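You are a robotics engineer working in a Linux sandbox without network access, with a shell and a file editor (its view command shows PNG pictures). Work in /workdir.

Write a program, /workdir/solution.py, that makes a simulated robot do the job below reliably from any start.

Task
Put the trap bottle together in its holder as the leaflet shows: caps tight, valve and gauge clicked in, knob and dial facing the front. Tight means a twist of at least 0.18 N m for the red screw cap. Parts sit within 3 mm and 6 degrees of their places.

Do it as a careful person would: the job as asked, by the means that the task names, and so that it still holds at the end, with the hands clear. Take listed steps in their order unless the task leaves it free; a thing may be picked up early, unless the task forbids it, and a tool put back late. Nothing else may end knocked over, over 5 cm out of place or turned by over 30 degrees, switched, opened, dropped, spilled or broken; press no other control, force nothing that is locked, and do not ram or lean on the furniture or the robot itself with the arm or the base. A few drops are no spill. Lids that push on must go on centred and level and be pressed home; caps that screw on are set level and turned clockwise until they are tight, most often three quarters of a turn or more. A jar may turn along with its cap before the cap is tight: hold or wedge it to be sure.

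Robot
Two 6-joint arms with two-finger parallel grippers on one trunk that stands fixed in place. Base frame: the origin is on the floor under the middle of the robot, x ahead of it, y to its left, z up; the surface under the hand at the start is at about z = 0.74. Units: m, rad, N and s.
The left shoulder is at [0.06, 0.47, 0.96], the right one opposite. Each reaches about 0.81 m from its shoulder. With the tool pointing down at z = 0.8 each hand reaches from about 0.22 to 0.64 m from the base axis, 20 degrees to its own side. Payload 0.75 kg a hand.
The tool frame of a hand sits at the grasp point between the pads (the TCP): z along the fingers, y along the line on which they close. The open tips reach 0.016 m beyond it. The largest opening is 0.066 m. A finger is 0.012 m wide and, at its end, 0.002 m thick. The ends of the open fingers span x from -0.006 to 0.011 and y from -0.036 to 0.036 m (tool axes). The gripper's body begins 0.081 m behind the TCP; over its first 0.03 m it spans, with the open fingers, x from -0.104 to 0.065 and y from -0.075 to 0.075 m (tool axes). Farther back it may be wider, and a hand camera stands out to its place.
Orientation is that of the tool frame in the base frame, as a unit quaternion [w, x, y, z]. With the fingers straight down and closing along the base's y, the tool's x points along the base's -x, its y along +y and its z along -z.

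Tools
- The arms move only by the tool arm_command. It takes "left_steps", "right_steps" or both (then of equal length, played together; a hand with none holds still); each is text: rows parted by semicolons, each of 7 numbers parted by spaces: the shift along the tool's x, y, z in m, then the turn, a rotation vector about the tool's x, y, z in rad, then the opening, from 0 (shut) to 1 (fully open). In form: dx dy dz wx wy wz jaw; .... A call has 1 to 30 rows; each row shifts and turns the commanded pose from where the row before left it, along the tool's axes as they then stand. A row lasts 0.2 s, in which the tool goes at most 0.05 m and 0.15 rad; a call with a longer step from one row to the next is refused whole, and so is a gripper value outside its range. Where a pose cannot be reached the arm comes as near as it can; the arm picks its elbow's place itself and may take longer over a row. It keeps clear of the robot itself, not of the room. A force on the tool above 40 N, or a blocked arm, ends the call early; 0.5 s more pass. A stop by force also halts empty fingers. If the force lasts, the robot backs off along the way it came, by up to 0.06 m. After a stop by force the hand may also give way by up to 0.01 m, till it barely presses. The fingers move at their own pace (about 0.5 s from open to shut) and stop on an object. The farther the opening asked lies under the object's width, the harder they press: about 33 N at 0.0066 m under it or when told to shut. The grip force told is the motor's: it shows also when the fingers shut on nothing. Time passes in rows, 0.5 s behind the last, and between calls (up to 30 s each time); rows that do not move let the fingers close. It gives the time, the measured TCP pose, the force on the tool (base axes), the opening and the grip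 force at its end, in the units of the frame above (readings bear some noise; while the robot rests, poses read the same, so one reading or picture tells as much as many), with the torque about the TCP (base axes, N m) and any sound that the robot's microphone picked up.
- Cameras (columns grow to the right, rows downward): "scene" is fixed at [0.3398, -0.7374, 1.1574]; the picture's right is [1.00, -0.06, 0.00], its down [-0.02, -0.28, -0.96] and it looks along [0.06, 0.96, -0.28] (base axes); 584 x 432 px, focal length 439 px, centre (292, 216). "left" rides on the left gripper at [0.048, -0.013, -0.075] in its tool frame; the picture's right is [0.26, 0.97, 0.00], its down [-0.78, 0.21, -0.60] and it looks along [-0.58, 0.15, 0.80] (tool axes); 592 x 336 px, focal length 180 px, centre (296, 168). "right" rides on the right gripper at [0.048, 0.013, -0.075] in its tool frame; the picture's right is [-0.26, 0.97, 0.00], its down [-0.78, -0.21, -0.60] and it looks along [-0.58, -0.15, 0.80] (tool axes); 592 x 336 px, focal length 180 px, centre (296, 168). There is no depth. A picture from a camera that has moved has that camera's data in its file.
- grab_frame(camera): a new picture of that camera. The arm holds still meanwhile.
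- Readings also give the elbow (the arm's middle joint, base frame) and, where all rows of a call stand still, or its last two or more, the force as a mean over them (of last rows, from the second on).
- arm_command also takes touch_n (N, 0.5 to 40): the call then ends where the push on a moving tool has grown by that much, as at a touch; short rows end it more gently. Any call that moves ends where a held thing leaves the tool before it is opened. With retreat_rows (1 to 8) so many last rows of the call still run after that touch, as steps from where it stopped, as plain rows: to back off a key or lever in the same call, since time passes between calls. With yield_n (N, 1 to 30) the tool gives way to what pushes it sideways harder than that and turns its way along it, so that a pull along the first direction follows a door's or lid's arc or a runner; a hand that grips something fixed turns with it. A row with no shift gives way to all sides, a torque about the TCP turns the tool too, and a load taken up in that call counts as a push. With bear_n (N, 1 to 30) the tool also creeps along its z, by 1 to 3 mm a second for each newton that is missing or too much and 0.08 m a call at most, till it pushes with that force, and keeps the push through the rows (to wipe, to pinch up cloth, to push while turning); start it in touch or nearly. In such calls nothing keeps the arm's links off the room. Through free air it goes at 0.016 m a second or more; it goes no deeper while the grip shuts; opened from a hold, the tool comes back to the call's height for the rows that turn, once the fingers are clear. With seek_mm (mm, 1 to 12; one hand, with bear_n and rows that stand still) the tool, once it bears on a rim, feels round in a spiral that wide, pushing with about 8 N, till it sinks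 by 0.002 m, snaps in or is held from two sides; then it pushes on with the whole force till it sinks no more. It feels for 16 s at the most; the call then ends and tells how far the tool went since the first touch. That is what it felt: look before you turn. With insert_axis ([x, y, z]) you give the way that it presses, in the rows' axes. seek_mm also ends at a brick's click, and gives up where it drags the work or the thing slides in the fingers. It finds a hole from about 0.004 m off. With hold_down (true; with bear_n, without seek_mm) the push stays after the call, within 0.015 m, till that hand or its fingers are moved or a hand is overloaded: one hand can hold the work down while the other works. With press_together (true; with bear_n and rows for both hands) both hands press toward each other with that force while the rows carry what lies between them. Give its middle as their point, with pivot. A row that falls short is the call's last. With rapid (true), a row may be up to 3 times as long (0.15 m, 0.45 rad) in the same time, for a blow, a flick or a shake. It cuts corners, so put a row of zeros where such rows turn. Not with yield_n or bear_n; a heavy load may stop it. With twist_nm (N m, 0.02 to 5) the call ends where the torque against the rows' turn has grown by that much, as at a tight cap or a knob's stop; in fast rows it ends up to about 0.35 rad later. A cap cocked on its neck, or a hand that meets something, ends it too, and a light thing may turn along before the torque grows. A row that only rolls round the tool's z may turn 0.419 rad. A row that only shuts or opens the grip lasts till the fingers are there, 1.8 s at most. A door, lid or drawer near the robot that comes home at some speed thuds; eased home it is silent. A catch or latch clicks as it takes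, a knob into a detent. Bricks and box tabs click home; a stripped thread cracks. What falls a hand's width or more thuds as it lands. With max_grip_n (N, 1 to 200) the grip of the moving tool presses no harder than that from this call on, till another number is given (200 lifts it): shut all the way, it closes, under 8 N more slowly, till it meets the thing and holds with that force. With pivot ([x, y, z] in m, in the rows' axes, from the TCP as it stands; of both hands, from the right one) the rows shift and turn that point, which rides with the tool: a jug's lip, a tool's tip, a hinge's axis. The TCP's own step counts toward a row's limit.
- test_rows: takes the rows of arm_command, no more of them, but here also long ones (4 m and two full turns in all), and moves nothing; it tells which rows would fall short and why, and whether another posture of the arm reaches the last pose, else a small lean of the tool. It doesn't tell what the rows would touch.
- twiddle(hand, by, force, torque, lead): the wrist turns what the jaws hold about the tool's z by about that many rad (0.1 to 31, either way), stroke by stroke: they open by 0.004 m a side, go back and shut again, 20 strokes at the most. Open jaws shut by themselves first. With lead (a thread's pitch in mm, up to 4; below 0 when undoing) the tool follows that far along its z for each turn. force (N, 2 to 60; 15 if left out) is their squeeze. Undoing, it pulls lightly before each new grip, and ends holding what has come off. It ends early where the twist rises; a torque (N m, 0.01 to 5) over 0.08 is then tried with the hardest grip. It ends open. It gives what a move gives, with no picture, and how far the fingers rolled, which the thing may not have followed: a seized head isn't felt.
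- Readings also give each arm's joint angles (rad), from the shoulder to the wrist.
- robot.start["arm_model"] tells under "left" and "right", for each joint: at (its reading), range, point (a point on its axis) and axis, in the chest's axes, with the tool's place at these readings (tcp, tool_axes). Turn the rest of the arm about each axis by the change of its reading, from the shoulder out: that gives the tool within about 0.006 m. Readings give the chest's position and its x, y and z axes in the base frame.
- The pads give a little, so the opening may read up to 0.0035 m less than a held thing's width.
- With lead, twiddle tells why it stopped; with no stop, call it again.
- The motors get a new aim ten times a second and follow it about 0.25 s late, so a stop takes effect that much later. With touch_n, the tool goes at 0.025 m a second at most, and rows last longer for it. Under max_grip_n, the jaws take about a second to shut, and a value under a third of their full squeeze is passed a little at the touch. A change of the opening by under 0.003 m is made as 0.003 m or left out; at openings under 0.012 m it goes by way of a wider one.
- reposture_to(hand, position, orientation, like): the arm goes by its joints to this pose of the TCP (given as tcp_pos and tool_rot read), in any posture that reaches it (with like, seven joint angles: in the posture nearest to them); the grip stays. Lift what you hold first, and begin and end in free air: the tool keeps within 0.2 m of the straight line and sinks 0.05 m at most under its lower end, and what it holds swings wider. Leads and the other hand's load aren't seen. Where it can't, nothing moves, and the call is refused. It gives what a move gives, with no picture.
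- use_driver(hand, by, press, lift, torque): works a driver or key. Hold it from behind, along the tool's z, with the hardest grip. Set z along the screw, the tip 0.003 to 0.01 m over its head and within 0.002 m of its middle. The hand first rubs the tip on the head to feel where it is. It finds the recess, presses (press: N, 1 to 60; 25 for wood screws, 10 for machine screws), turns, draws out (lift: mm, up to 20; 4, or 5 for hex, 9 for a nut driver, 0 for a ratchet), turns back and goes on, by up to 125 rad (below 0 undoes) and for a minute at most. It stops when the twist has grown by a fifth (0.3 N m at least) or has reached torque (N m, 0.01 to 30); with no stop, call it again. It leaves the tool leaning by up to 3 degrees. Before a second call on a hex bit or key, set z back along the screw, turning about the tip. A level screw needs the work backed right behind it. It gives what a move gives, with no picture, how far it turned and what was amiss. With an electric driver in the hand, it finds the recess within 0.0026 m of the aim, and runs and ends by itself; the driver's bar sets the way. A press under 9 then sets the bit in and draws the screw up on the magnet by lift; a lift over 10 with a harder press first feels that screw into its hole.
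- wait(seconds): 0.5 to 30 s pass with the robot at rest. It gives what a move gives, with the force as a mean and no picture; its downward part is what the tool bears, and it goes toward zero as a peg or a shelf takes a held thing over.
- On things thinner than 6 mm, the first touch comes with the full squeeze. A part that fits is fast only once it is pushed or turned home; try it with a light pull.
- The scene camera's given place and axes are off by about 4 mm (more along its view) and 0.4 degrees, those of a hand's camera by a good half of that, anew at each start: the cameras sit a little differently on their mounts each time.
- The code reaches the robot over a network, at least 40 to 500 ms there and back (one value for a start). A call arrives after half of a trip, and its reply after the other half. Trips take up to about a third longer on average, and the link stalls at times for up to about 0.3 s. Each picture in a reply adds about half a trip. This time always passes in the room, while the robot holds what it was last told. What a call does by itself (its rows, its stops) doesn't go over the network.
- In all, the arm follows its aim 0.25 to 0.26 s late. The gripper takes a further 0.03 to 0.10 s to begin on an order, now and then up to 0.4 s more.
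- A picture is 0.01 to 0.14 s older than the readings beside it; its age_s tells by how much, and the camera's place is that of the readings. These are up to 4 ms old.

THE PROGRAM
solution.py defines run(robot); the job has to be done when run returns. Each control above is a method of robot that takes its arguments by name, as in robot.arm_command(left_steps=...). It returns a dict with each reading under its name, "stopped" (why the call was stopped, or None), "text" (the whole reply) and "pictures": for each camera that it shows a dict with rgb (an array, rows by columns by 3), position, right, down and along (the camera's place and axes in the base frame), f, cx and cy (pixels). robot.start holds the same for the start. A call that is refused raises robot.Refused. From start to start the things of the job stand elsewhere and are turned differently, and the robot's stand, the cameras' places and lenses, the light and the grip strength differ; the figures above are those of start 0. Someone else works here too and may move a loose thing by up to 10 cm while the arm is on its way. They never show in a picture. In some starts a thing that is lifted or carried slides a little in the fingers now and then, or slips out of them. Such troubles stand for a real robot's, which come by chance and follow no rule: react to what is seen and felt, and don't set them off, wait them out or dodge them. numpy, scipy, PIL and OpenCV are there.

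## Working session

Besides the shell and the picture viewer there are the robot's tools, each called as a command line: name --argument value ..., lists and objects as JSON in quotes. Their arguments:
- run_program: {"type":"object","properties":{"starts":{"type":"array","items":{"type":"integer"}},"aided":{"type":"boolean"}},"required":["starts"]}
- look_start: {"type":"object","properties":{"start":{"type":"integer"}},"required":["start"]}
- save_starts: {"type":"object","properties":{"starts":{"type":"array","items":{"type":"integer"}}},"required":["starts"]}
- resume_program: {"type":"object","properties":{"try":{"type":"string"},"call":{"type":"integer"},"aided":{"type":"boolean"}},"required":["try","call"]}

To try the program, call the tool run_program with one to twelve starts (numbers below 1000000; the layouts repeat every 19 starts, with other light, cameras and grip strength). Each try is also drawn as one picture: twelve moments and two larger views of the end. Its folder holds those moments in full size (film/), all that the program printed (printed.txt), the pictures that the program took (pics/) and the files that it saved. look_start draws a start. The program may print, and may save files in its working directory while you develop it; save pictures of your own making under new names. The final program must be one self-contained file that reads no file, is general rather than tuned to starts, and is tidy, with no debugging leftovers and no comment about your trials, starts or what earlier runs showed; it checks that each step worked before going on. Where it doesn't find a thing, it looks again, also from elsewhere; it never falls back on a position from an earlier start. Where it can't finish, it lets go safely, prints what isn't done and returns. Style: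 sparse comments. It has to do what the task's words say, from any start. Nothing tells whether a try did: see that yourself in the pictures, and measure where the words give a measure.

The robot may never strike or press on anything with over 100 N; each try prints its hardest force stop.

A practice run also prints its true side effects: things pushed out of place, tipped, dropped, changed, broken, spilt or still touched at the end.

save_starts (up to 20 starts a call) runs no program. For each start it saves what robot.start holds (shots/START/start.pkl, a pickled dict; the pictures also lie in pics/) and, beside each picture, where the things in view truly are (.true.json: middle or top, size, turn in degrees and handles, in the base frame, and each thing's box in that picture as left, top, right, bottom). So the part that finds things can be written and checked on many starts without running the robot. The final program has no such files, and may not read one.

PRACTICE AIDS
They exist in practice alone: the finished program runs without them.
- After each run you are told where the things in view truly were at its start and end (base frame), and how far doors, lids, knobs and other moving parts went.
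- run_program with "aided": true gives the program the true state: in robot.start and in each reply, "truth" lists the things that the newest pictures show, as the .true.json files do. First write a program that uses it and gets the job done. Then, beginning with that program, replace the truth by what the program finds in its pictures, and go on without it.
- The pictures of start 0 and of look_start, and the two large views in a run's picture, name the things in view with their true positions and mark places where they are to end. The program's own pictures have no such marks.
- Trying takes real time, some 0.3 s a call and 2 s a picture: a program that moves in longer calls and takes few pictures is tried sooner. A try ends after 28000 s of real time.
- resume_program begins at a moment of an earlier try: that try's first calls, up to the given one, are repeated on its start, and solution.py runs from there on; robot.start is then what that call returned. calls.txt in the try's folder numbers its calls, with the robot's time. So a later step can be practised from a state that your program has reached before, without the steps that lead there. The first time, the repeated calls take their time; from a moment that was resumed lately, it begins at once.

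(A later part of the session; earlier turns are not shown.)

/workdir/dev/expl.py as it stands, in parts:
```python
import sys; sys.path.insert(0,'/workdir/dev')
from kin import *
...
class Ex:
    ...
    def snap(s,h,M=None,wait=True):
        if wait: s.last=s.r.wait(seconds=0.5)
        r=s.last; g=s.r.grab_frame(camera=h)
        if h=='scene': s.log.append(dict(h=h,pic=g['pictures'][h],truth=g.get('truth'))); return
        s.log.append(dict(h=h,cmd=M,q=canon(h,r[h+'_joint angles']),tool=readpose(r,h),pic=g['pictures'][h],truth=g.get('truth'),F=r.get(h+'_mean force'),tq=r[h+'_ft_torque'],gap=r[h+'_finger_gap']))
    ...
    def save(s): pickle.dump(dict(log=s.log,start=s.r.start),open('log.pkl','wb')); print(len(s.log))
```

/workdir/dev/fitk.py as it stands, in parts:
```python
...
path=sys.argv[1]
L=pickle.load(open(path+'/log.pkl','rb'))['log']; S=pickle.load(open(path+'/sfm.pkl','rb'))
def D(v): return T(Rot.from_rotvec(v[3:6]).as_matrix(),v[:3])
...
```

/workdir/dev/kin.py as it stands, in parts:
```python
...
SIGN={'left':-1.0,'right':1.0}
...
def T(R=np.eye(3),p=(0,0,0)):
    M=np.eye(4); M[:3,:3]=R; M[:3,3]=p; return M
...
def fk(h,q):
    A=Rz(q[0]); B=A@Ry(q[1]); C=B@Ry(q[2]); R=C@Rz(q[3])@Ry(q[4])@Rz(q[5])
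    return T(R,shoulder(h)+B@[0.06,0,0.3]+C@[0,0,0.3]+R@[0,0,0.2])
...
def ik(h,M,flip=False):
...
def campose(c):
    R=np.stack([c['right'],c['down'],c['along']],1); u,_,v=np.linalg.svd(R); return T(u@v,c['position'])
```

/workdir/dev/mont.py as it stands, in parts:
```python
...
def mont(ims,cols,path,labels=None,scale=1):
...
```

View /workdir/v/a.png

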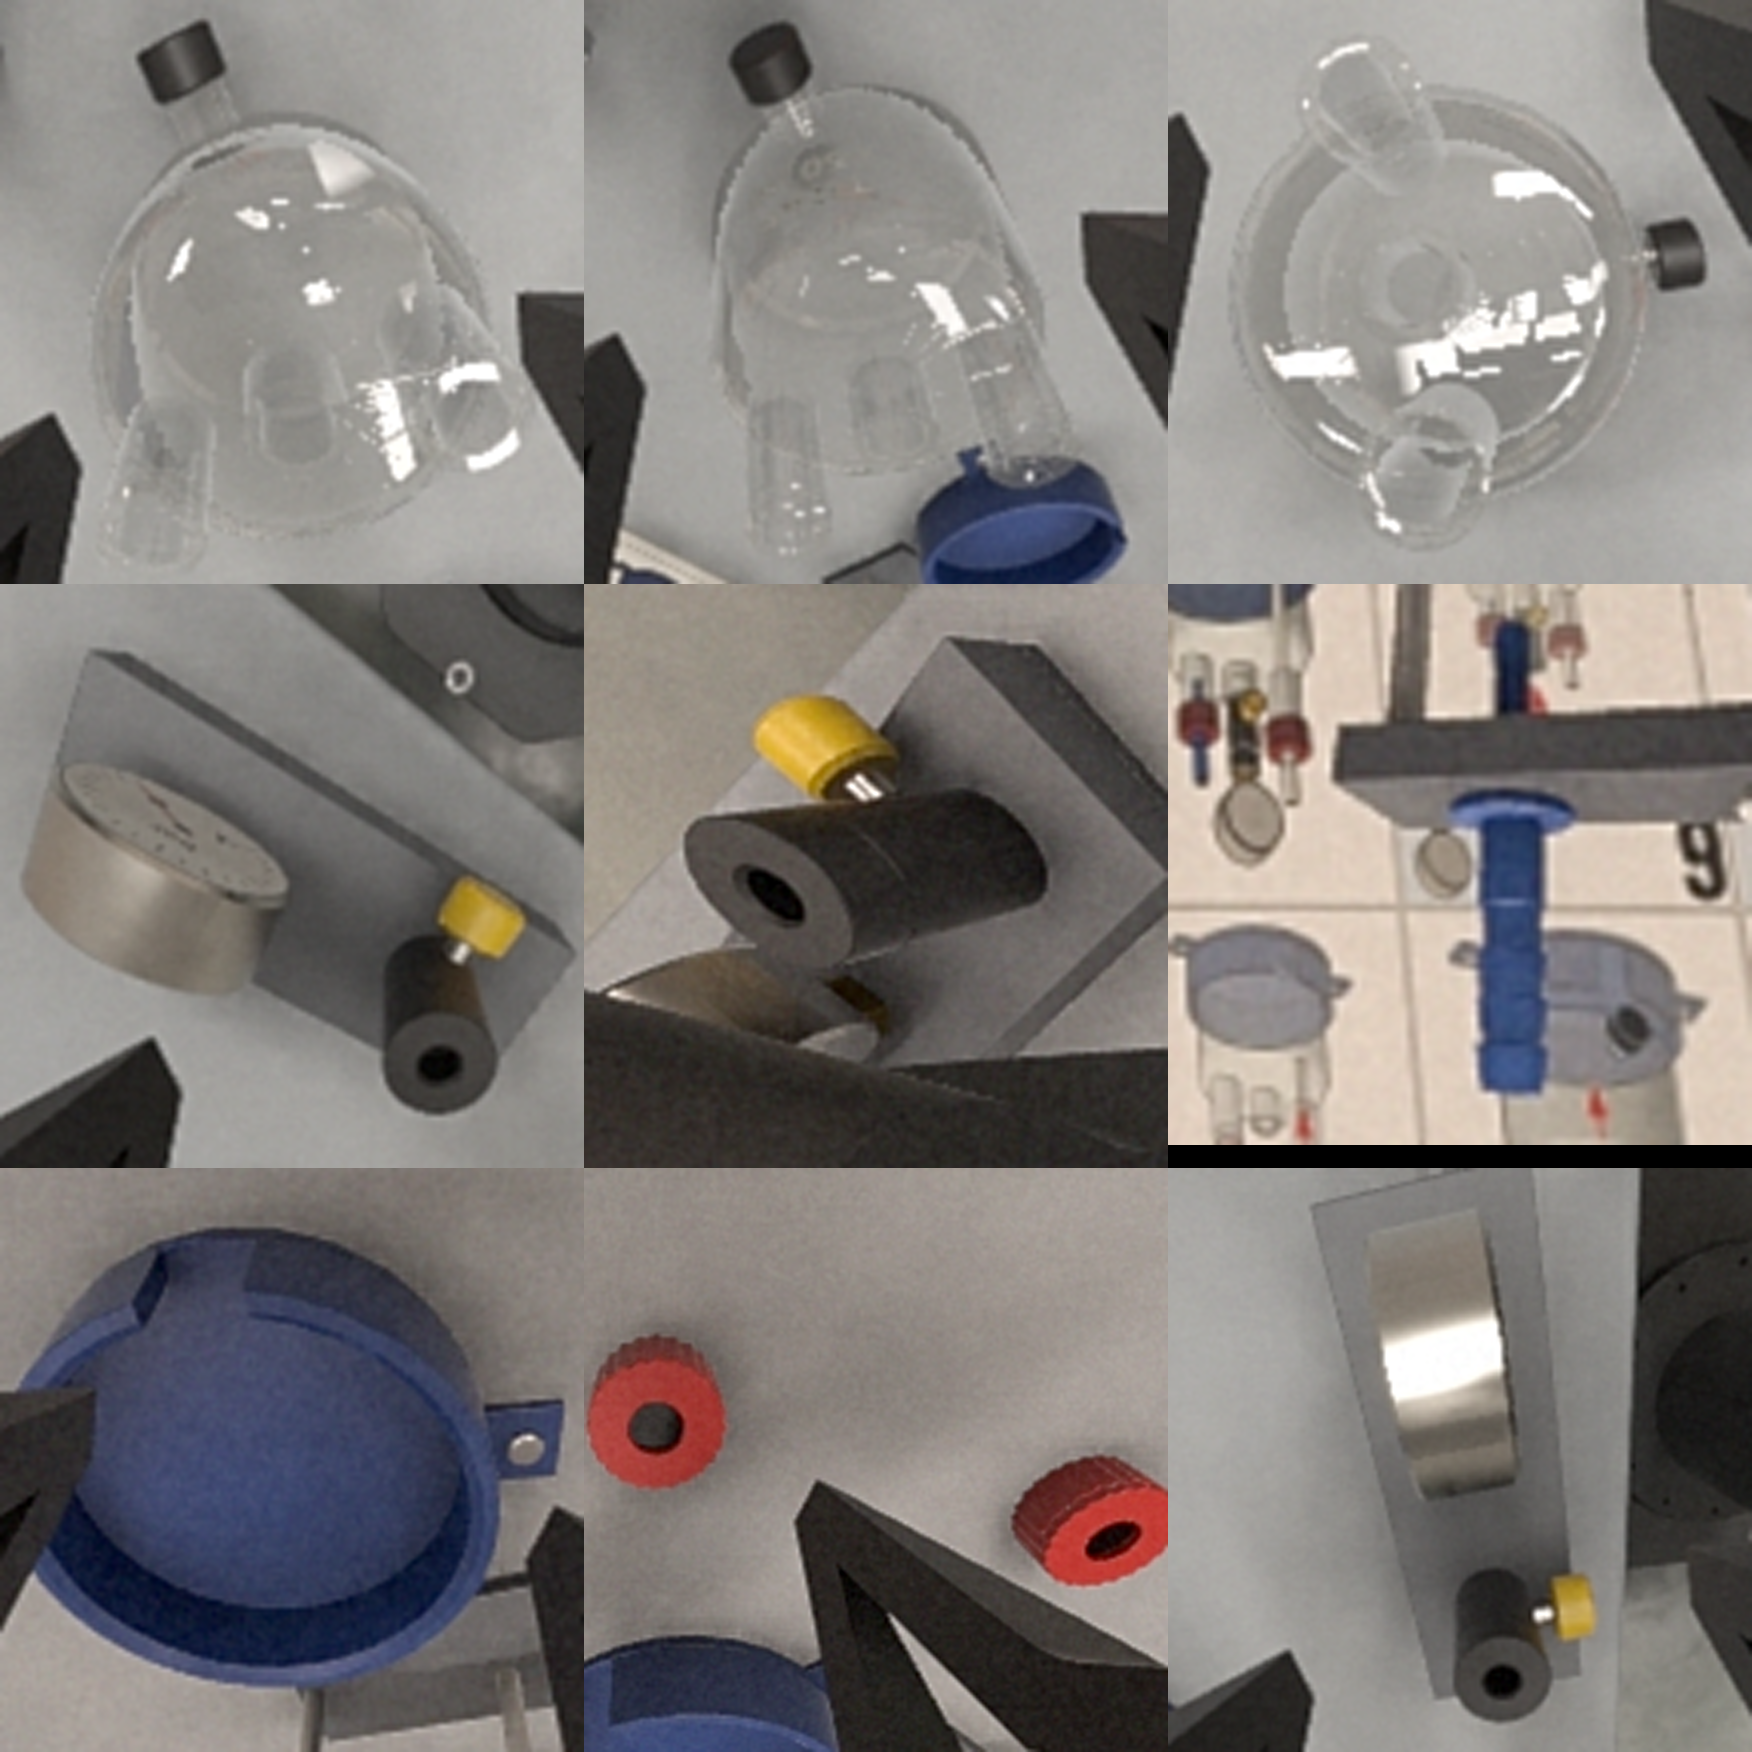

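```bash
cd /workdir; cat > dev/geo.py <<'E'
import sys; sys.path.insert(0,'/workdir/dev')
from kin import *
import pickle, cv2
from scipy.ndimage import map_coordinates
def D(v): return T(Rot.from_rotvec(v[3:6]).as_matrix(),v[:3])
inv=np.linalg.inv
class Cyl:
    def __init__(s,r,z0,z1,hole=0,M=np.eye(4),n=40,parts='tbsh',solid=True): s.__dict__.update(locals())
    def edges(s,eye):
        e=(eye-s.M[:3,3])@s.M[:3,:3]; a=(np.arange(s.n)+.5)*2*np.pi/s.n
        u=np.stack([np.cos(a),np.sin(a),0*a],1); t=np.stack([-u[:,1],u[:,0],0*a],1); z=np.array([0,0,1.])
        P=[];Tn=[]
        if 't' in s.parts: P+=[u*s.r+z*s.z1];Tn+=[t]
        if 'b' in s.parts: P+=[u*s.r+z*s.z0];Tn+=[t]
        if 'h' in s.parts and s.hole: P+=[u*s.hole+z*s.z1];Tn+=[t]
        if 'f' in s.parts and s.hole: P+=[u*s.hole+z*s.z0];Tn+=[t]
        if 's' in s.parts:
            d=np.hypot(*e[:2]); b=np.arctan2(e[1],e[0]); w=np.arccos(min(1,s.r/d)); zz=np.linspace(s.z0,s.z1,10)[1:-1]
            for k in (b-w,b+w): P+=[np.stack([s.r*np.cos(k)+0*zz,s.r*np.sin(k)+0*zz,zz],1)];Tn+=[np.tile(z,(8,1))]
        return np.concatenate(P)@s.M[:3,:3].T+s.M[:3,3],np.concatenate(Tn)@s.M[:3,:3].T
    def inside(s,P):
        p=(P-s.M[:3,3])@s.M[:3,:3]; r=np.hypot(p[...,0],p[...,1]); e=2e-4
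        return s.solid&(r<s.r-e)&(r>s.hole+e if s.hole else True)&(p[...,2]>s.z0+e)&(p[...,2]<s.z1-e)
class Box:
    def __init__(s,lo,hi,n=8,solid=True): s.lo=np.array(lo);s.hi=np.array(hi);s.n=n;s.solid=solid
    def edges(s,eye):
        P=[];Tn=[]; t=(np.arange(s.n)+.5)/s.n
        for k in range(3):
            for a in (0,1):
                for b in (0,1):
                    w=np.zeros((s.n,3)); w[:,k]=t; w[:,(k+1)%3]=a; w[:,(k+2)%3]=b
                    P+=[s.lo+w*(s.hi-s.lo)]; Tn+=[np.tile(np.eye(3)[k],(s.n,1))]
        return np.concatenate(P),np.concatenate(Tn)
    def inside(s,P): return s.solid&np.all((P>s.lo+2e-4)&(P<s.hi-2e-4),-1)
STEPS=0.0006*1.22**np.arange(28)
def edges(sol,eye):
    E=[s.edges(eye) for s in sol]; return np.concatenate([e[0] for e in E]),np.concatenate([e[1] for e in E])
def visible(sol,P,eye):
    d=eye-P; d/=np.linalg.norm(d,axis=1)[:,None]; Q=P[:,None]+d[:,None]*STEPS[:,None]
    return ~np.any([s.inside(Q).any(1) for s in sol],0)
def proj(C,P,f=179.9,c=(296,168)):
    p=(P-C[:3,3])@C[:3,:3]; z=np.where(p[...,2:]>0.01,p[...,2:],np.nan); return p[...,:2]/z*f+c
def sample(img,uv):
    m=np.nan_to_num(uv-0.5,nan=-100).astype(np.float32); sh=m.shape[:-1]; m=m.reshape(len(m),-1,2)
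    o=cv2.remap(img,m,None,cv2.INTER_LINEAR,borderMode=cv2.BORDER_CONSTANT,borderValue=0)
    return o.reshape(sh+o.shape[2:])
def search(img,uv,n,R):
    s=np.arange(-R-1,R+1.01,0.5); pr=sample(img,uv[:,None]+n[:,None]*s[:,None])
    g=np.linalg.norm(pr[:,2:]-pr[:,:-2],axis=-1); s=s[1:-1]
    pk=(g[:,1:-1]>=g[:,2:])&(g[:,1:-1]>g[:,:-2])
    k=(g[:,1:-1]*pk*np.exp(-0.5*(s[1:-1]/(0.7*R))**2)).argmax(1)+1; i=np.arange(len(k))
    a,b,c=g[i,k-1],g[i,k],g[i,k+1]
    return s[k]+0.25*(a-c)/np.minimum(a-2*b+c,-1e-6),b*pk[i,k-1]
def load(paths):
    L=[]
    for p in paths:
        d=pickle.load(open(p+'/log.pkl','rb')); st=d['start']
        mount={h:inv(T(np.array(st['arm_model'][h]['tool_axes']).T,np.array(st['arm_model'][h]['tcp'])+[0,0,.96]))@campose(st['pictures'][h]) for h in SIGN}
        for e in d['log']:
            if e['h']=='scene': continue
            e['mount']=mount[e['h']]; q=ik(e['h'],campose(e['pic'])@inv(e['mount']))
            if q is not None and np.abs(q-e['q']).max()<0.1: e['q']=q
            e['img']=cv2.GaussianBlur(e['pic']['rgb'].astype(np.float32),(0,0),0.6); L.append(e)
    return L
E
cat > dev/sfm2.py <<'E'
# kinematic-model bundle adjustment on the feature tracks, no free global frame
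import sys; sys.path.insert(0,'/workdir/dev')
from geo import *
from scipy.optimize import least_squares
np.set_printoptions(precision=2,suppress=True,linewidth=170)
path=sys.argv[1]; L=load([path]); S=pickle.load(open(path+'/sfm.pkl','rb'))
o=S['obs'][S['e']<0.7]; ci=o[:,0].astype(int); pi=np.unique(o[:,1].astype(int),return_inverse=True)[1]
keep=np.bincount(pi)[pi]>=4; o=o[keep]; ci=ci[keep]; pi=np.unique(pi[keep],return_inverse=True)[1]
ray=np.c_[o[:,2:],np.ones(len(o))]; ray/=np.linalg.norm(ray,axis=1)[:,None]
def cams(x):
    K={'left':x[:12],'right':x[12:24]}
    return np.array([fk(e['h'],e['q']+K[e['h']][:6])@D(K[e['h']][6:])@e['mount'] for e in L])
def res(x,pts=False):
    C=cams(x); k=np.array([1+x[24],1+x[24],1]); r=np.einsum('nij,nj->ni',C[ci,:3,:3],ray/k); r/=np.linalg.norm(r,axis=1)[:,None]; c=C[ci,:3,3]
    w=np.ones(len(r))
    for _ in range(2):
        P=(np.eye(3)-r[:,:,None]*r[:,None,:])*w[:,None,None]; A=np.zeros((pi.max()+1,3,3)); b=np.zeros((pi.max()+1,3))
        np.add.at(A,pi,P); np.add.at(b,pi,np.einsum('nij,nj->ni',P,c)); X=np.linalg.solve(A,b[...,None])[...,0]; w=1/((X[pi]-c)**2).sum(1)
    p=np.einsum('ni,nij->nj',X[pi]-c,C[ci,:3,:3]); e=(p[:,:2]/p[:,2:]*(1+x[24])-o[:,2:])*180
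    if pts: return X,e
    return np.r_[e.ravel()/0.3,x/np.r_[np.tile([.03]*6+[.003]*3+[.004]*3,2),.01]]
r=least_squares(res,np.zeros(25),loss='soft_l1',x_scale=0.01)
X,e=res(r.x,True); print('median',np.median(np.linalg.norm(e,axis=1)),'f',r.x[24])
for k in (r.x[:12],r.x[12:24]): print(np.degrees(k[:6]),k[6:9]*1e3,np.degrees(k[9:]))
np.save(path+'/k.npy',r.x)
t=X[(X[:,2]<0.76)&(X[:,2]>0.72)&(X[:,0]<0.65)]; print(len(t),np.percentile(t[:,2],[10,25,50,75])*1e3)
E
time python3 dev/sfm2.py runs/004_start5
```

```text
median 0.2547284176082487 f 3.2264345457330874e-05
[-0.55 -0.02 -0.31  0.03 -1.86  1.8 ] [ 0.4  -1.02 -3.2 ] [ 0.07 -0.13  0.02]
[-0.76 -0.05 -0.43  0.47  0.82 -0.05] [ 0.2  -1.81 -2.8 ] [-0.08  0.11 -0.  ]
36 [738.85 744.25 748.23 754.49]
real	0m3.305s
user	0m4.412s
sys	0m0.432s
```

```bash
cd /workdir; cat > dev/geofit.py <<'E'
import sys; sys.path.insert(0,'/workdir/dev')
from geo import *; from mont import *
np.set_printoptions(precision=2,suppress=True,linewidth=170)
L=[e for e in load(['runs/004_start5','runs/005_start5']) if e['gap']>0.06]
MK={}
for h in SIGN:
    m=(np.percentile(np.stack([e['pic']['rgb'].max(-1) for e in L if e['h']==h]),85,axis=0)<85).astype(np.uint8)
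    m=cv2.dilate(cv2.morphologyEx(m,cv2.MORPH_OPEN,np.ones((3,3))),np.ones((7,7)))==0; m[:3]=m[-3:]=0; m[:,:3]=m[:,-3:]=0; MK[h]=m.astype(np.float32)
k0=np.load('runs/004_start5/k.npy'); X2Z=T(Ry(np.pi/2))
G={};SG={}
def par(sg,**k):
    for a,b in k.items(): G[a]=b; SG[a]=sg
for i in range(24): par(([.03]*6+[.003]*3+[.004]*3)[i%12],**{f'k{i}':k0[i]})
par(.02,hx=.48,hy=.039); par(.3,ha=np.radians(180-1))
par(.003,h_r=.065,h_ri=.058,h_z=.037,h_f=.004,h_n=.010,h_nz=.006,t_r=.085,t_w=.01,t_z=.004,s_r=.075,s_rr=.004,s_z=.006)
par(.0003,c1x=.349,c1y=.12,c2x=.452,c2y=.202,sx=.5766,sy=.089,bx=.302,by=-.061); par(.01,sa=np.radians(-168),ba=np.radians(-175))
par(.001,c_r=.0168,c_z=.019,c_h=.0065)
par(.003,st_l=.055,st_w=.035,st_z=.008,tp_l=.055,tp_w=.017,tp_z0=.122,tp_z1=.132,rod_y=.047,rod_r=.004,tu_y=.026,fl_r=.0115,fl_z=.134,hd_r=.0055,hd_z=.172,hd_h=.003,sh_r=.0035,sh_z=.1,shl_z=.014,tu_x=0)
par(.003,b_l=.065,b_w=.025,b_z=.026,v_y=-.035,v_x=0,v_r=.012,v_z=.076,v_h=.0045,kn_r=.008,kn_0=.018,kn_1=.028,kn_z=.048,g_y=.03,g_r=.024,g_0=-.011,g_1=.011,g_z=.059)
par(.003,px=.4845,py=-.2135,p_r=.009,p_0=.071,p_1=.0835,p_z=.02); par(.02,pa=np.radians(-92)); SG['px']=SG['py']=.0004
class Ring(Cyl):
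    def inside(s,P): return Cyl.inside(s,P)&~((P[...,0]>0)&(np.abs(P[...,1])<s.nw)&(P[...,2]>s.nz))
    def edges(s,eye):
        P,Tn=Cyl.edges(s,eye); bad=(P[:,0]>0)&(np.abs(P[:,1])<0.012)&(P[:,2]>0.01); P[bad]=[0,0,.001]
        t=np.linspace(.2,.8,4); A=[P];B=[Tn]
        for sg in(-1,1):
            x0=np.sqrt(s.hole**2-s.nw**2); x1=np.sqrt(s.r**2-s.nw**2)
            A+=[np.stack([x0+(x1-x0)*t,sg*s.nw+0*t,s.z1+0*t],1)];B+=[np.tile([1,0,0],(4,1))]
            for x in(x0,x1): A+=[np.stack([x+0*t,sg*s.nw+0*t,s.nz+(s.z1-s.nz)*t],1)];B+=[np.tile([0,0,1],(4,1))]
        return np.concatenate(A),np.concatenate(B)
def objs(g):
    g=type('g',(),g); P=lambda x,y,a=0:T(Rz(a),[x,y,.74]); at=lambda x,y,z=0:T(p=[x,y,z])
    ring=Ring(g.h_r,0,g.h_z,g.h_ri,n=72); ring.nw=g.h_n; ring.nz=g.h_nz
    O={'holder':(P(g.hx,g.hy,g.ha),[ring,Cyl(g.h_r-.0005,0,g.h_f,parts='t',n=1),Cyl(g.h_ri,0,g.h_f+1e-4,parts='t',solid=False),Box([-g.t_w,.064,0],[g.t_w,g.t_r,g.t_z],4),Box([-g.t_w,-g.t_r,0],[g.t_w,-.064,g.t_z],4)]+[Cyl(g.s_rr,0,g.s_z,M=at(0,k*g.s_r),n=8,parts='t') for k in(-1,1)])}
    for n,x,y in(('c1',g.c1x,g.c1y),('c2',g.c2x,g.c2y)): O[n]=(P(x,y),[Cyl(g.c_r,0,g.c_z,g.c_h,n=20)])
    S=[Box([-g.st_w,-g.st_l,0],[g.st_w,g.st_l,g.st_z]),Box([-g.tp_w,-g.tp_l,g.tp_z0],[g.tp_w,g.tp_l,g.tp_z1])]
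    for k in(-1,1): S+=[Cyl(g.rod_r,g.st_z,g.tp_z0,M=at(0,k*g.rod_y),parts='s'),Cyl(g.fl_r,g.tp_z1,g.fl_z,M=at(g.tu_x,k*g.tu_y),parts='t',n=16),Cyl(g.hd_r,g.fl_z,g.hd_z,g.hd_h,M=at(g.tu_x,k*g.tu_y),parts='tsh',n=10),Cyl(g.sh_r,g.sh_z if k>0 else g.shl_z,g.tp_z0,M=at(g.tu_x,k*g.tu_y),parts='sb',n=8)]
    O['stand']=(P(g.sx,g.sy,g.sa),S)
    O['block']=(P(g.bx,g.by,g.ba),[Box([-g.b_w,-g.b_l,0],[g.b_w,g.b_l,g.b_z]),Cyl(g.v_r,g.b_z,g.v_z,g.v_h,M=at(g.v_x,g.v_y),n=20),Cyl(g.kn_r,g.kn_0,g.kn_1,M=at(g.v_x,g.v_y,g.kn_z)@X2Z,n=16),Cyl(g.g_r,g.g_0,g.g_1,M=at(0,g.g_y,g.g_z)@X2Z,n=32)])
    O['port']=(P(g.px,g.py,g.pa),[Cyl(g.p_r,g.p_0,g.p_1,M=at(0,0,g.p_z)@X2Z,n=16),Cyl(.056,0,.1,parts='t',n=1)])
    return O
def cam(g,e):
    k=np.array([g[f'k{i+(12 if e["h"]=="right" else 0)}'] for i in range(12)]); return fk(e['h'],e['q']+k[:6])@D(k[6:])@e['mount']
def pts(M,sol,C):
    eye=(C[:3,3]-M[:3,3])@M[:3,:3]; P,Tn=edges(sol,eye); return P,Tn,eye
def uvs(M,sol,C):
    P,Tn,eye=pts(M,sol,C); return proj(inv(M)@C,P)
import os
if os.path.exists('dev/G.pkl') and len(sys.argv)>1: G.update(pickle.load(open('dev/G.pkl','rb'))); sched=[2,1.5,1.5]
else: sched=[4,3,3,2,2,1.5]
names=list(G); G0={k:(0 if k[0]=='k' and k[1].isdigit() else v) for k,v in G.items()}
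G0.update(c1x=.349,c1y=.12,c2x=.452,c2y=.202,sx=.5766,sy=.089,bx=.302,by=-.061,px=.4845,py=-.2135)
for R in sched:
    O=objs(G); Cs=[cam(G,e) for e in L]; obs=[]
    for i,e in enumerate(L):
        for n,(M,sol) in O.items():
            if np.linalg.norm(M[:3,3]-Cs[i][:3,3])>0.38: continue
            P,Tn,eye=pts(M,sol,Cs[i]); Cm=inv(M)@Cs[i]; uv=proj(Cm,P); t=proj(Cm,P+1e-4*Tn)-uv; nt=np.linalg.norm(t,axis=1)
            ok=(sample(MK[e['h']],uv)[:,0]>0.99)
            if ok.sum()<10: continue
            ok&=visible(sol,P,eye); ix=np.nonzero(ok)[0]
            if len(ix)<10: continue
            nn=np.stack([-t[ix,1],t[ix,0]],1)/nt[ix,None]; d,g=search(e['img'],uv[ix],nn,R); k=g>5
            obs.append((i,n,ix[k],nn[k],uv[ix][k]+nn[k]*d[k,None],np.minimum(g[k],25)/25))
    def res(O,Cs,only=None): return [((uvs(*O[n],Cs[i])[ix]-q)*nn).sum(1) if only is None or n in only else None for i,n,ix,nn,q,w in obs]
    r0=res(O,Cs); r=np.concatenate(r0); J=[]
    for a in names:
        g=dict(G); g[a]+=1e-5; O2=objs(g)
        if a[0]=='k' and a[1].isdigit(): r1=res(O2,[cam(g,e) for e in L])
        else: r1=res(O2,Cs,[n for n in O if np.abs(uvs(*O[n],Cs[0])-uvs(*O2[n],Cs[0])).max()>0 or True and not np.allclose(O[n][0],O2[n][0],atol=1e-9,rtol=0) or np.abs(edges(O[n][1],np.ones(3))[0]-edges(O2[n][1],np.ones(3))[0]).max()>0])
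        J.append(np.concatenate([0*a0 if b is None else (b-a0)/1e-5 for a0,b in zip(r0,r1)]))
    J=np.array(J).T; w0=np.concatenate([o[5] for o in obs]); sg=np.array([SG[a] for a in names]); x0=np.array([G[a]-G0[a] for a in names]); d=np.zeros(len(names))
    for _ in range(8):
        w=w0/(1+((r+J@d)/(0.25*R))**2)**1.5/1.0**2
        d=-np.linalg.solve(J.T@(J*w[:,None])+np.diag(1/sg**2),J.T@(w*r)+x0/sg**2)
    for a,v in zip(names,d): G[a]+=v
    print(R,len(r),np.median(np.abs(r)),flush=True)
pickle.dump(G,open('dev/G.pkl','wb'))
k=np.array([G[f'k{i}'] for i in range(24)])
for k in (k[:12],k[12:24]): print(np.degrees(k[:6]),k[6:9]*1e3,np.degrees(k[9:]))
print({a:round(float(np.degrees(v) if a in('ha','sa','ba','pa') else v*1e3),1) for a,v in G.items() if not(a[0]=='k' and a[1].isdigit())})
O=objs(G); ims=[]
for i,x,y,w in [(105+37,290,130,146),(105+37,300,270,146),(105+17,275,100,146),(105+36,100,60,146),(105+42,270,100,146),(105+3,300,90,146)]:
    i-=3 if i>105+33 else 0; i+=0
    e=L[i]; C=cam(G,e); x0=max(0,x-w//2); y0=max(0,y-w//2); im=cv2.resize(e['pic']['rgb'][y0:y0+w,x0:x0+w],None,fx=4,fy=4,interpolation=cv2.INTER_CUBIC)
    for n,(M,sol) in O.items():
        P,Tn,eye=pts(M,sol,C); uv=proj(inv(M)@C,P)[visible(sol,P,eye)]
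        for u in (uv-[x0,y0])*4:
            if np.isfinite(u).all() and np.abs(u).max()<2000: cv2.circle(im,(int(u[0]),int(u[1])),1,(0,255,0),-1)
    ims.append(im)
mont(ims,3,'v/a.png')
E
time python3 dev/geofit.py
```

```text
Traceback (most recent call last):
  File "/workdir/dev/geofit.py", line 59, in <module>
    ok=(sample(MK[e['h']],uv)[:,0]>0.99)
        ~~~~~~~~~~~~~~~~~~~~~^^^^^
IndexError: too many indices for array: array is 1-dimensional, but 2 were indexed

real	0m1.879s
user	0m1.620s
sys	0m0.419s
```

View /workdir/v/a.png

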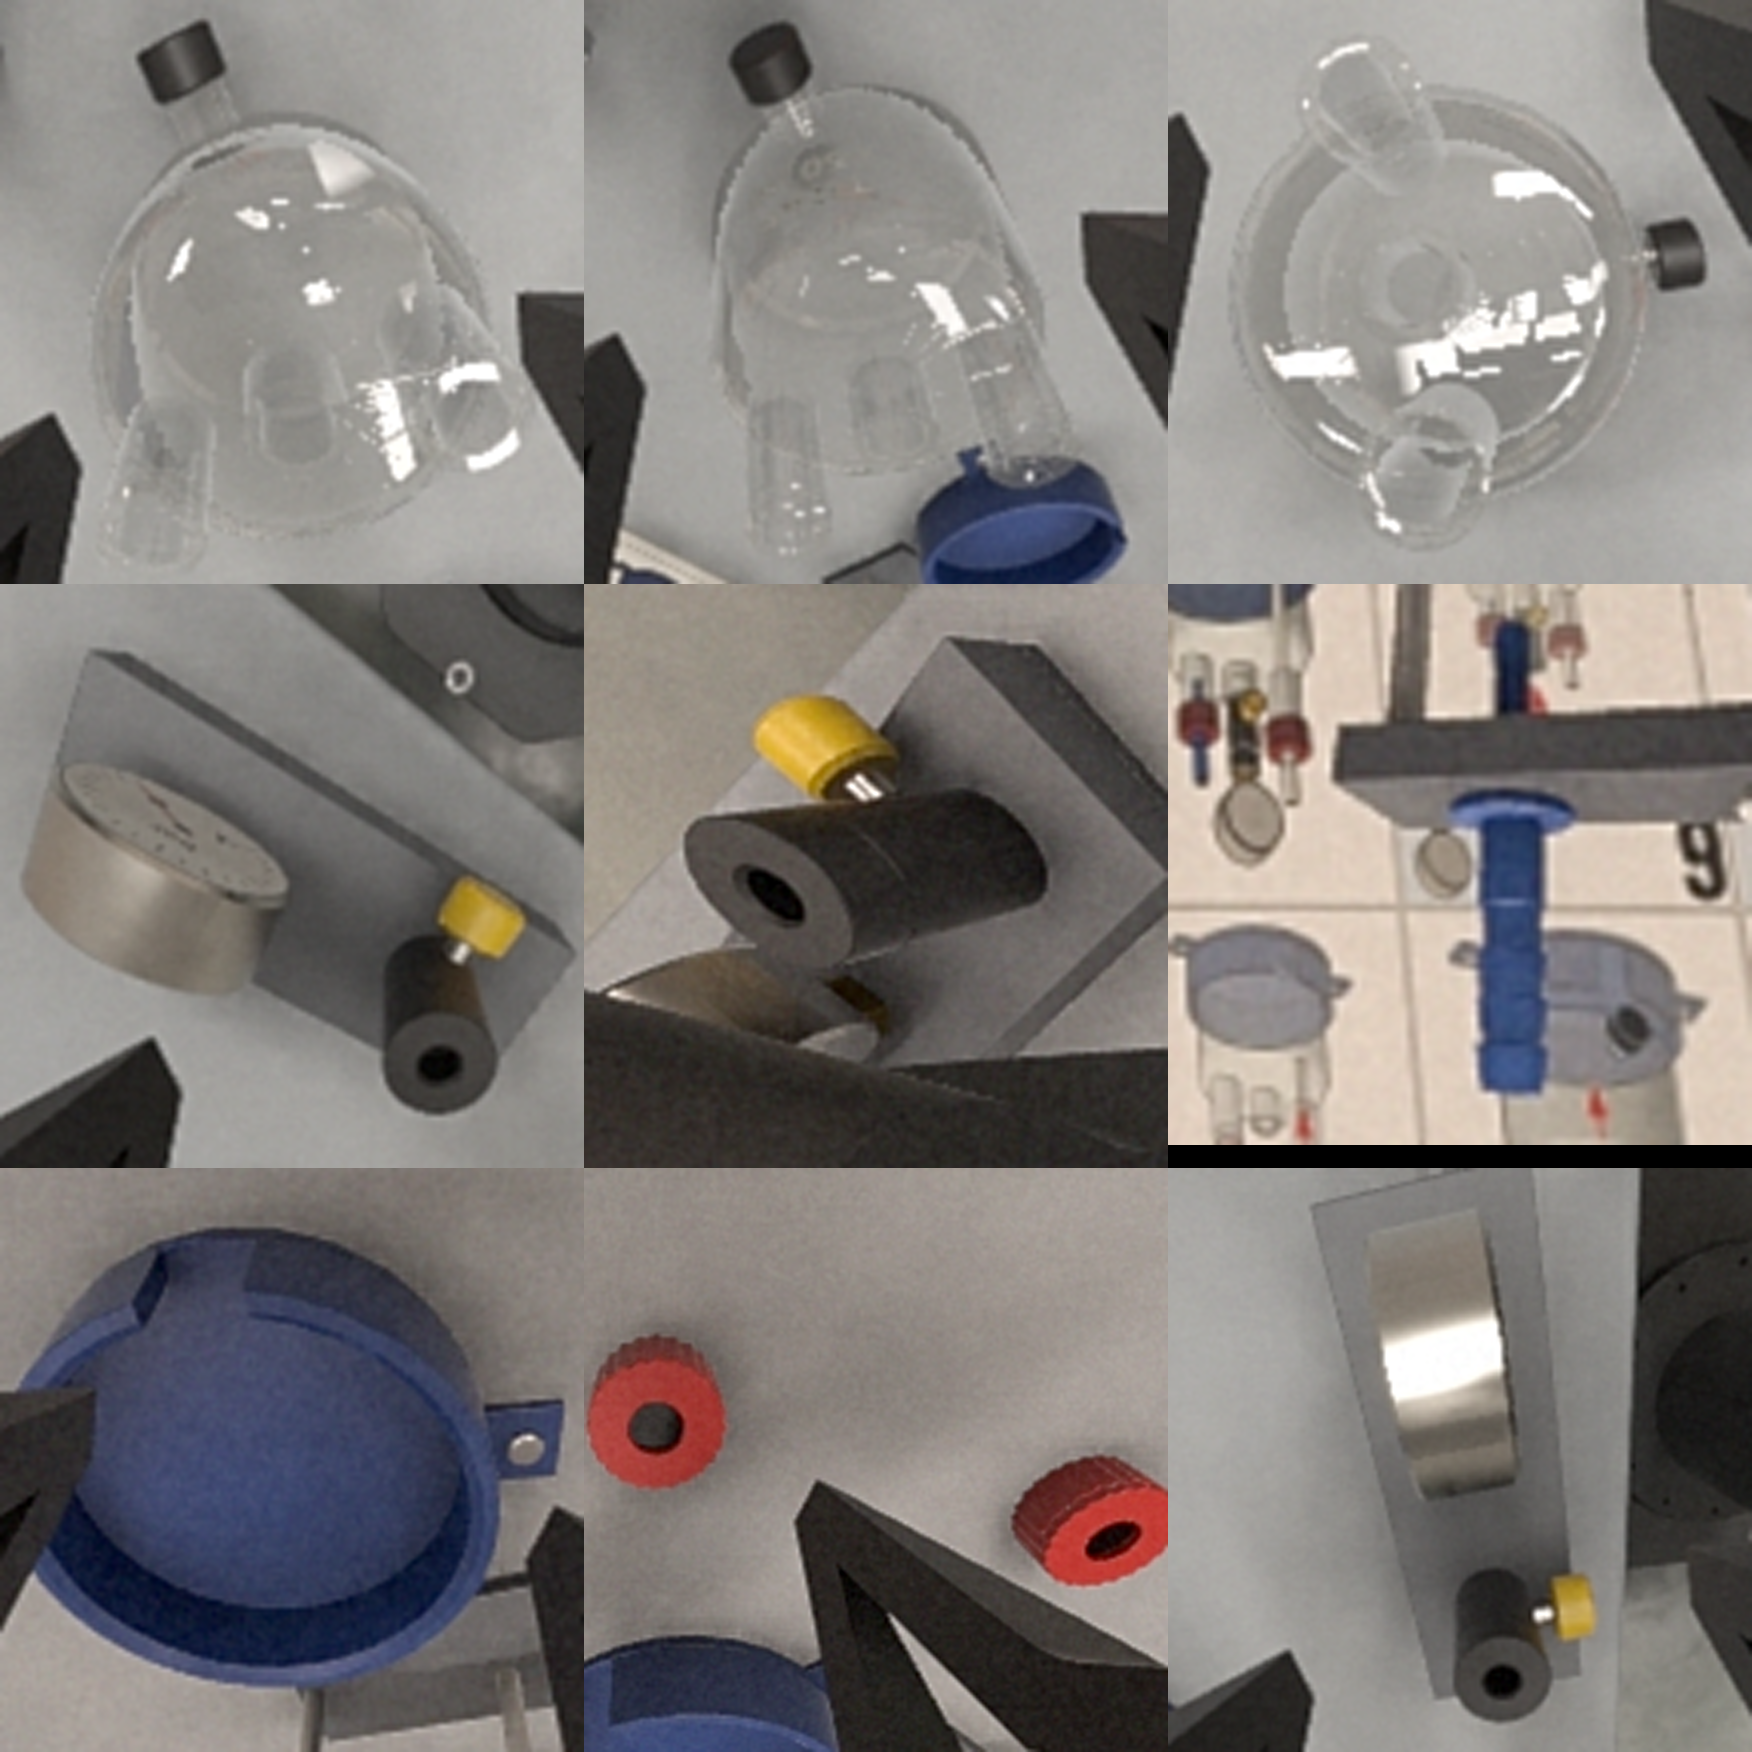

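```bash
cd /workdir; sed -i "s/uv)\[:,0\]>0.99/uv)>0.99/; s/for i,x,y,w in \[(105+37.*/for i,x,y,w in [(105+34,290,130,146),(105+34,300,270,146),(105+17,275,100,146),(105+33,100,60,146),(105+39,270,100,146),(105+3,300,90,146)]:/; /i-=3 if/d" dev/geofit.py; time python3 dev/geofit.py
```

```text
4 34083 1.7803454399108936
3 34773 1.049593169242137
3 37353 0.8958996832370583
2 36508 0.6174248941242788
2 37724 0.5702172070741731
1.5 34971 0.4981364875566193
[-0.62  0.09 -0.1  -0.05 -1.75  1.78] [ 0.28 -1.33 -3.55] [ 0.01 -0.16  0.03]
[-0.5   0.22 -0.49  0.54  0.85 -0.  ] [ 0.06 -1.78 -2.49] [-0.05  0.09 -0.  ]
{'hx': 480.6, 'hy': 37.6, 'ha': 179.6, 'h_r': 61.1, 'h_ri': 61.2, 'h_z': 32.0, 'h_f': 5.6, 'h_n': 11.5, 'h_nz': 6.0, 't_r': 85.2, 't_w': 8.0, 't_z': 1.5, 's_r': 75.4, 's_rr': 1.1, 's_z': 6.8, 'c1x': 348.4, 'c1y': 120.3, 'c2x': 452.0, 'c2y': 202.0, 'sx': 576.9, 'sy': 88.4, 'bx': 304.0, 'by': -61.7, 'sa': -168.5, 'ba': -175.5, 'c_r': 15.2, 'c_z': 19.5, 'c_h': 11.5, 'st_l': 51.4, 'st_w': 36.0, 'st_z': 8.0, 'tp_l': 54.5, 'tp_w': 15.3, 'tp_z0': 116.9, 'tp_z1': 121.3, 'rod_y': 49.5, 'rod_r': 2.5, 'tu_y': 26.7, 'fl_r': 12.8, 'fl_z': 130.2, 'hd_r': 5.7, 'hd_z': 171.0, 'hd_h': 3.9, 'sh_r': 1.4, 'sh_z': 98.1, 'shl_z': 15.5, 'tu_x': 2.8, 'b_l': 65.0, 'b_w': 24.9, 'b_z': 25.1, 'v_y': -36.0, 'v_x': 3.4, 'v_r': 12.4, 'v_z': 75.4, 'v_h': 8.2, 'kn_r': 6.9, 'kn_0': 19.0, 'kn_1': 28.9, 'kn_z': 46.8, 'g_y': 30.1, 'g_r': 23.9, 'g_0': -10.2, 'g_1': 9.8, 'g_z': 58.4, 'px': 484.3, 'py': -213.5, 'p_r': 7.4, 'p_0': 71.3, 'p_1': 85.9, 'p_z': 18.7, 'pa': -93.7}
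real	0m36.616s
user	0m37.406s
sys	0m0.604s
```

```bash
cd /workdir; python3 - <<'E'
s=open('dev/geofit.py').read()
s=s.replace("sched=[4,3,3,2,2,1.5]","sched=[7,6,5,4,3,2.5,2,2,1.5,1.5,1.5]")
s=s.replace("sg=np.array([SG[a] for a in names]);","sg=np.array([SG[a]*(1e-3 if R>2.6 and '_' in a else 0.1 if a in('c1x','c1y','c2x','c2y','sx','sy','bx','by') else 1) for a in names]);")
open('dev/geofit.py','w').write(s)
E
time python3 dev/geofit.py
```

```text
7 38019 2.819607198238385
6 39568 1.4775530630722524
5 39747 0.8087498694658225
4 39755 0.6936869770288501
3 39287 0.6229535937309203
2.5 38836 0.5920542776584555
2 39520 0.42936920374631804
2 39499 0.4233075603842578
1.5 38337 0.4018539637327204
1.5 38278 0.40106189250945257
1.5 38297 0.4007714912295095
[-0.35 -0.39  0.82 -0.45 -1.96  1.58] [-0.03 -0.93 -4.43] [ 0.11 -0.06  0.03]
[-0.17  0.26 -0.5   0.49  0.85 -0.02] [-0.03 -1.82 -2.66] [-0.06  0.12 -0.  ]
{'hx': 481.6, 'hy': 40.2, 'ha': 180.0, 'h_r': 64.6, 'h_ri': 57.1, 'h_z': 34.2, 'h_f': 7.0, 'h_n': 11.6, 'h_nz': 6.0, 't_r': 85.3, 't_w': 12.2, 't_z': 2.1, 's_r': 75.5, 's_rr': 4.4, 's_z': 5.0, 'c1x': 349.0, 'c1y': 120.0, 'c2x': 452.0, 'c2y': 202.0, 'sx': 576.6, 'sy': 89.0, 'bx': 302.0, 'by': -61.0, 'sa': -167.7, 'ba': -175.1, 'c_r': 16.6, 'c_z': 18.2, 'c_h': 6.4, 'st_l': 54.7, 'st_w': 34.6, 'st_z': 6.5, 'tp_l': 54.5, 'tp_w': 17.7, 'tp_z0': 121.6, 'tp_z1': 130.7, 'rod_y': 47.8, 'rod_r': 3.5, 'tu_y': 25.8, 'fl_r': 11.4, 'fl_z': 133.3, 'hd_r': 5.5, 'hd_z': 171.1, 'hd_h': 3.0, 'sh_r': 3.8, 'sh_z': 100.6, 'shl_z': 14.5, 'tu_x': -0.0, 'b_l': 64.9, 'b_w': 24.9, 'b_z': 25.5, 'v_y': -35.4, 'v_x': -0.1, 'v_r': 11.7, 'v_z': 75.1, 'v_h': 4.5, 'kn_r': 8.4, 'kn_0': 18.0, 'kn_1': 27.4, 'kn_z': 42.3, 'g_y': 29.5, 'g_r': 23.8, 'g_0': -10.2, 'g_1': 10.0, 'g_z': 58.5, 'px': 484.4, 'py':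 -213.5, 'p_r': 9.4, 'p_0': 69.1, 'p_1': 83.8, 'p_z': 18.4, 'pa': -93.0}
real	1m5.347s
user	1m7.222s
sys	0m0.756s
```

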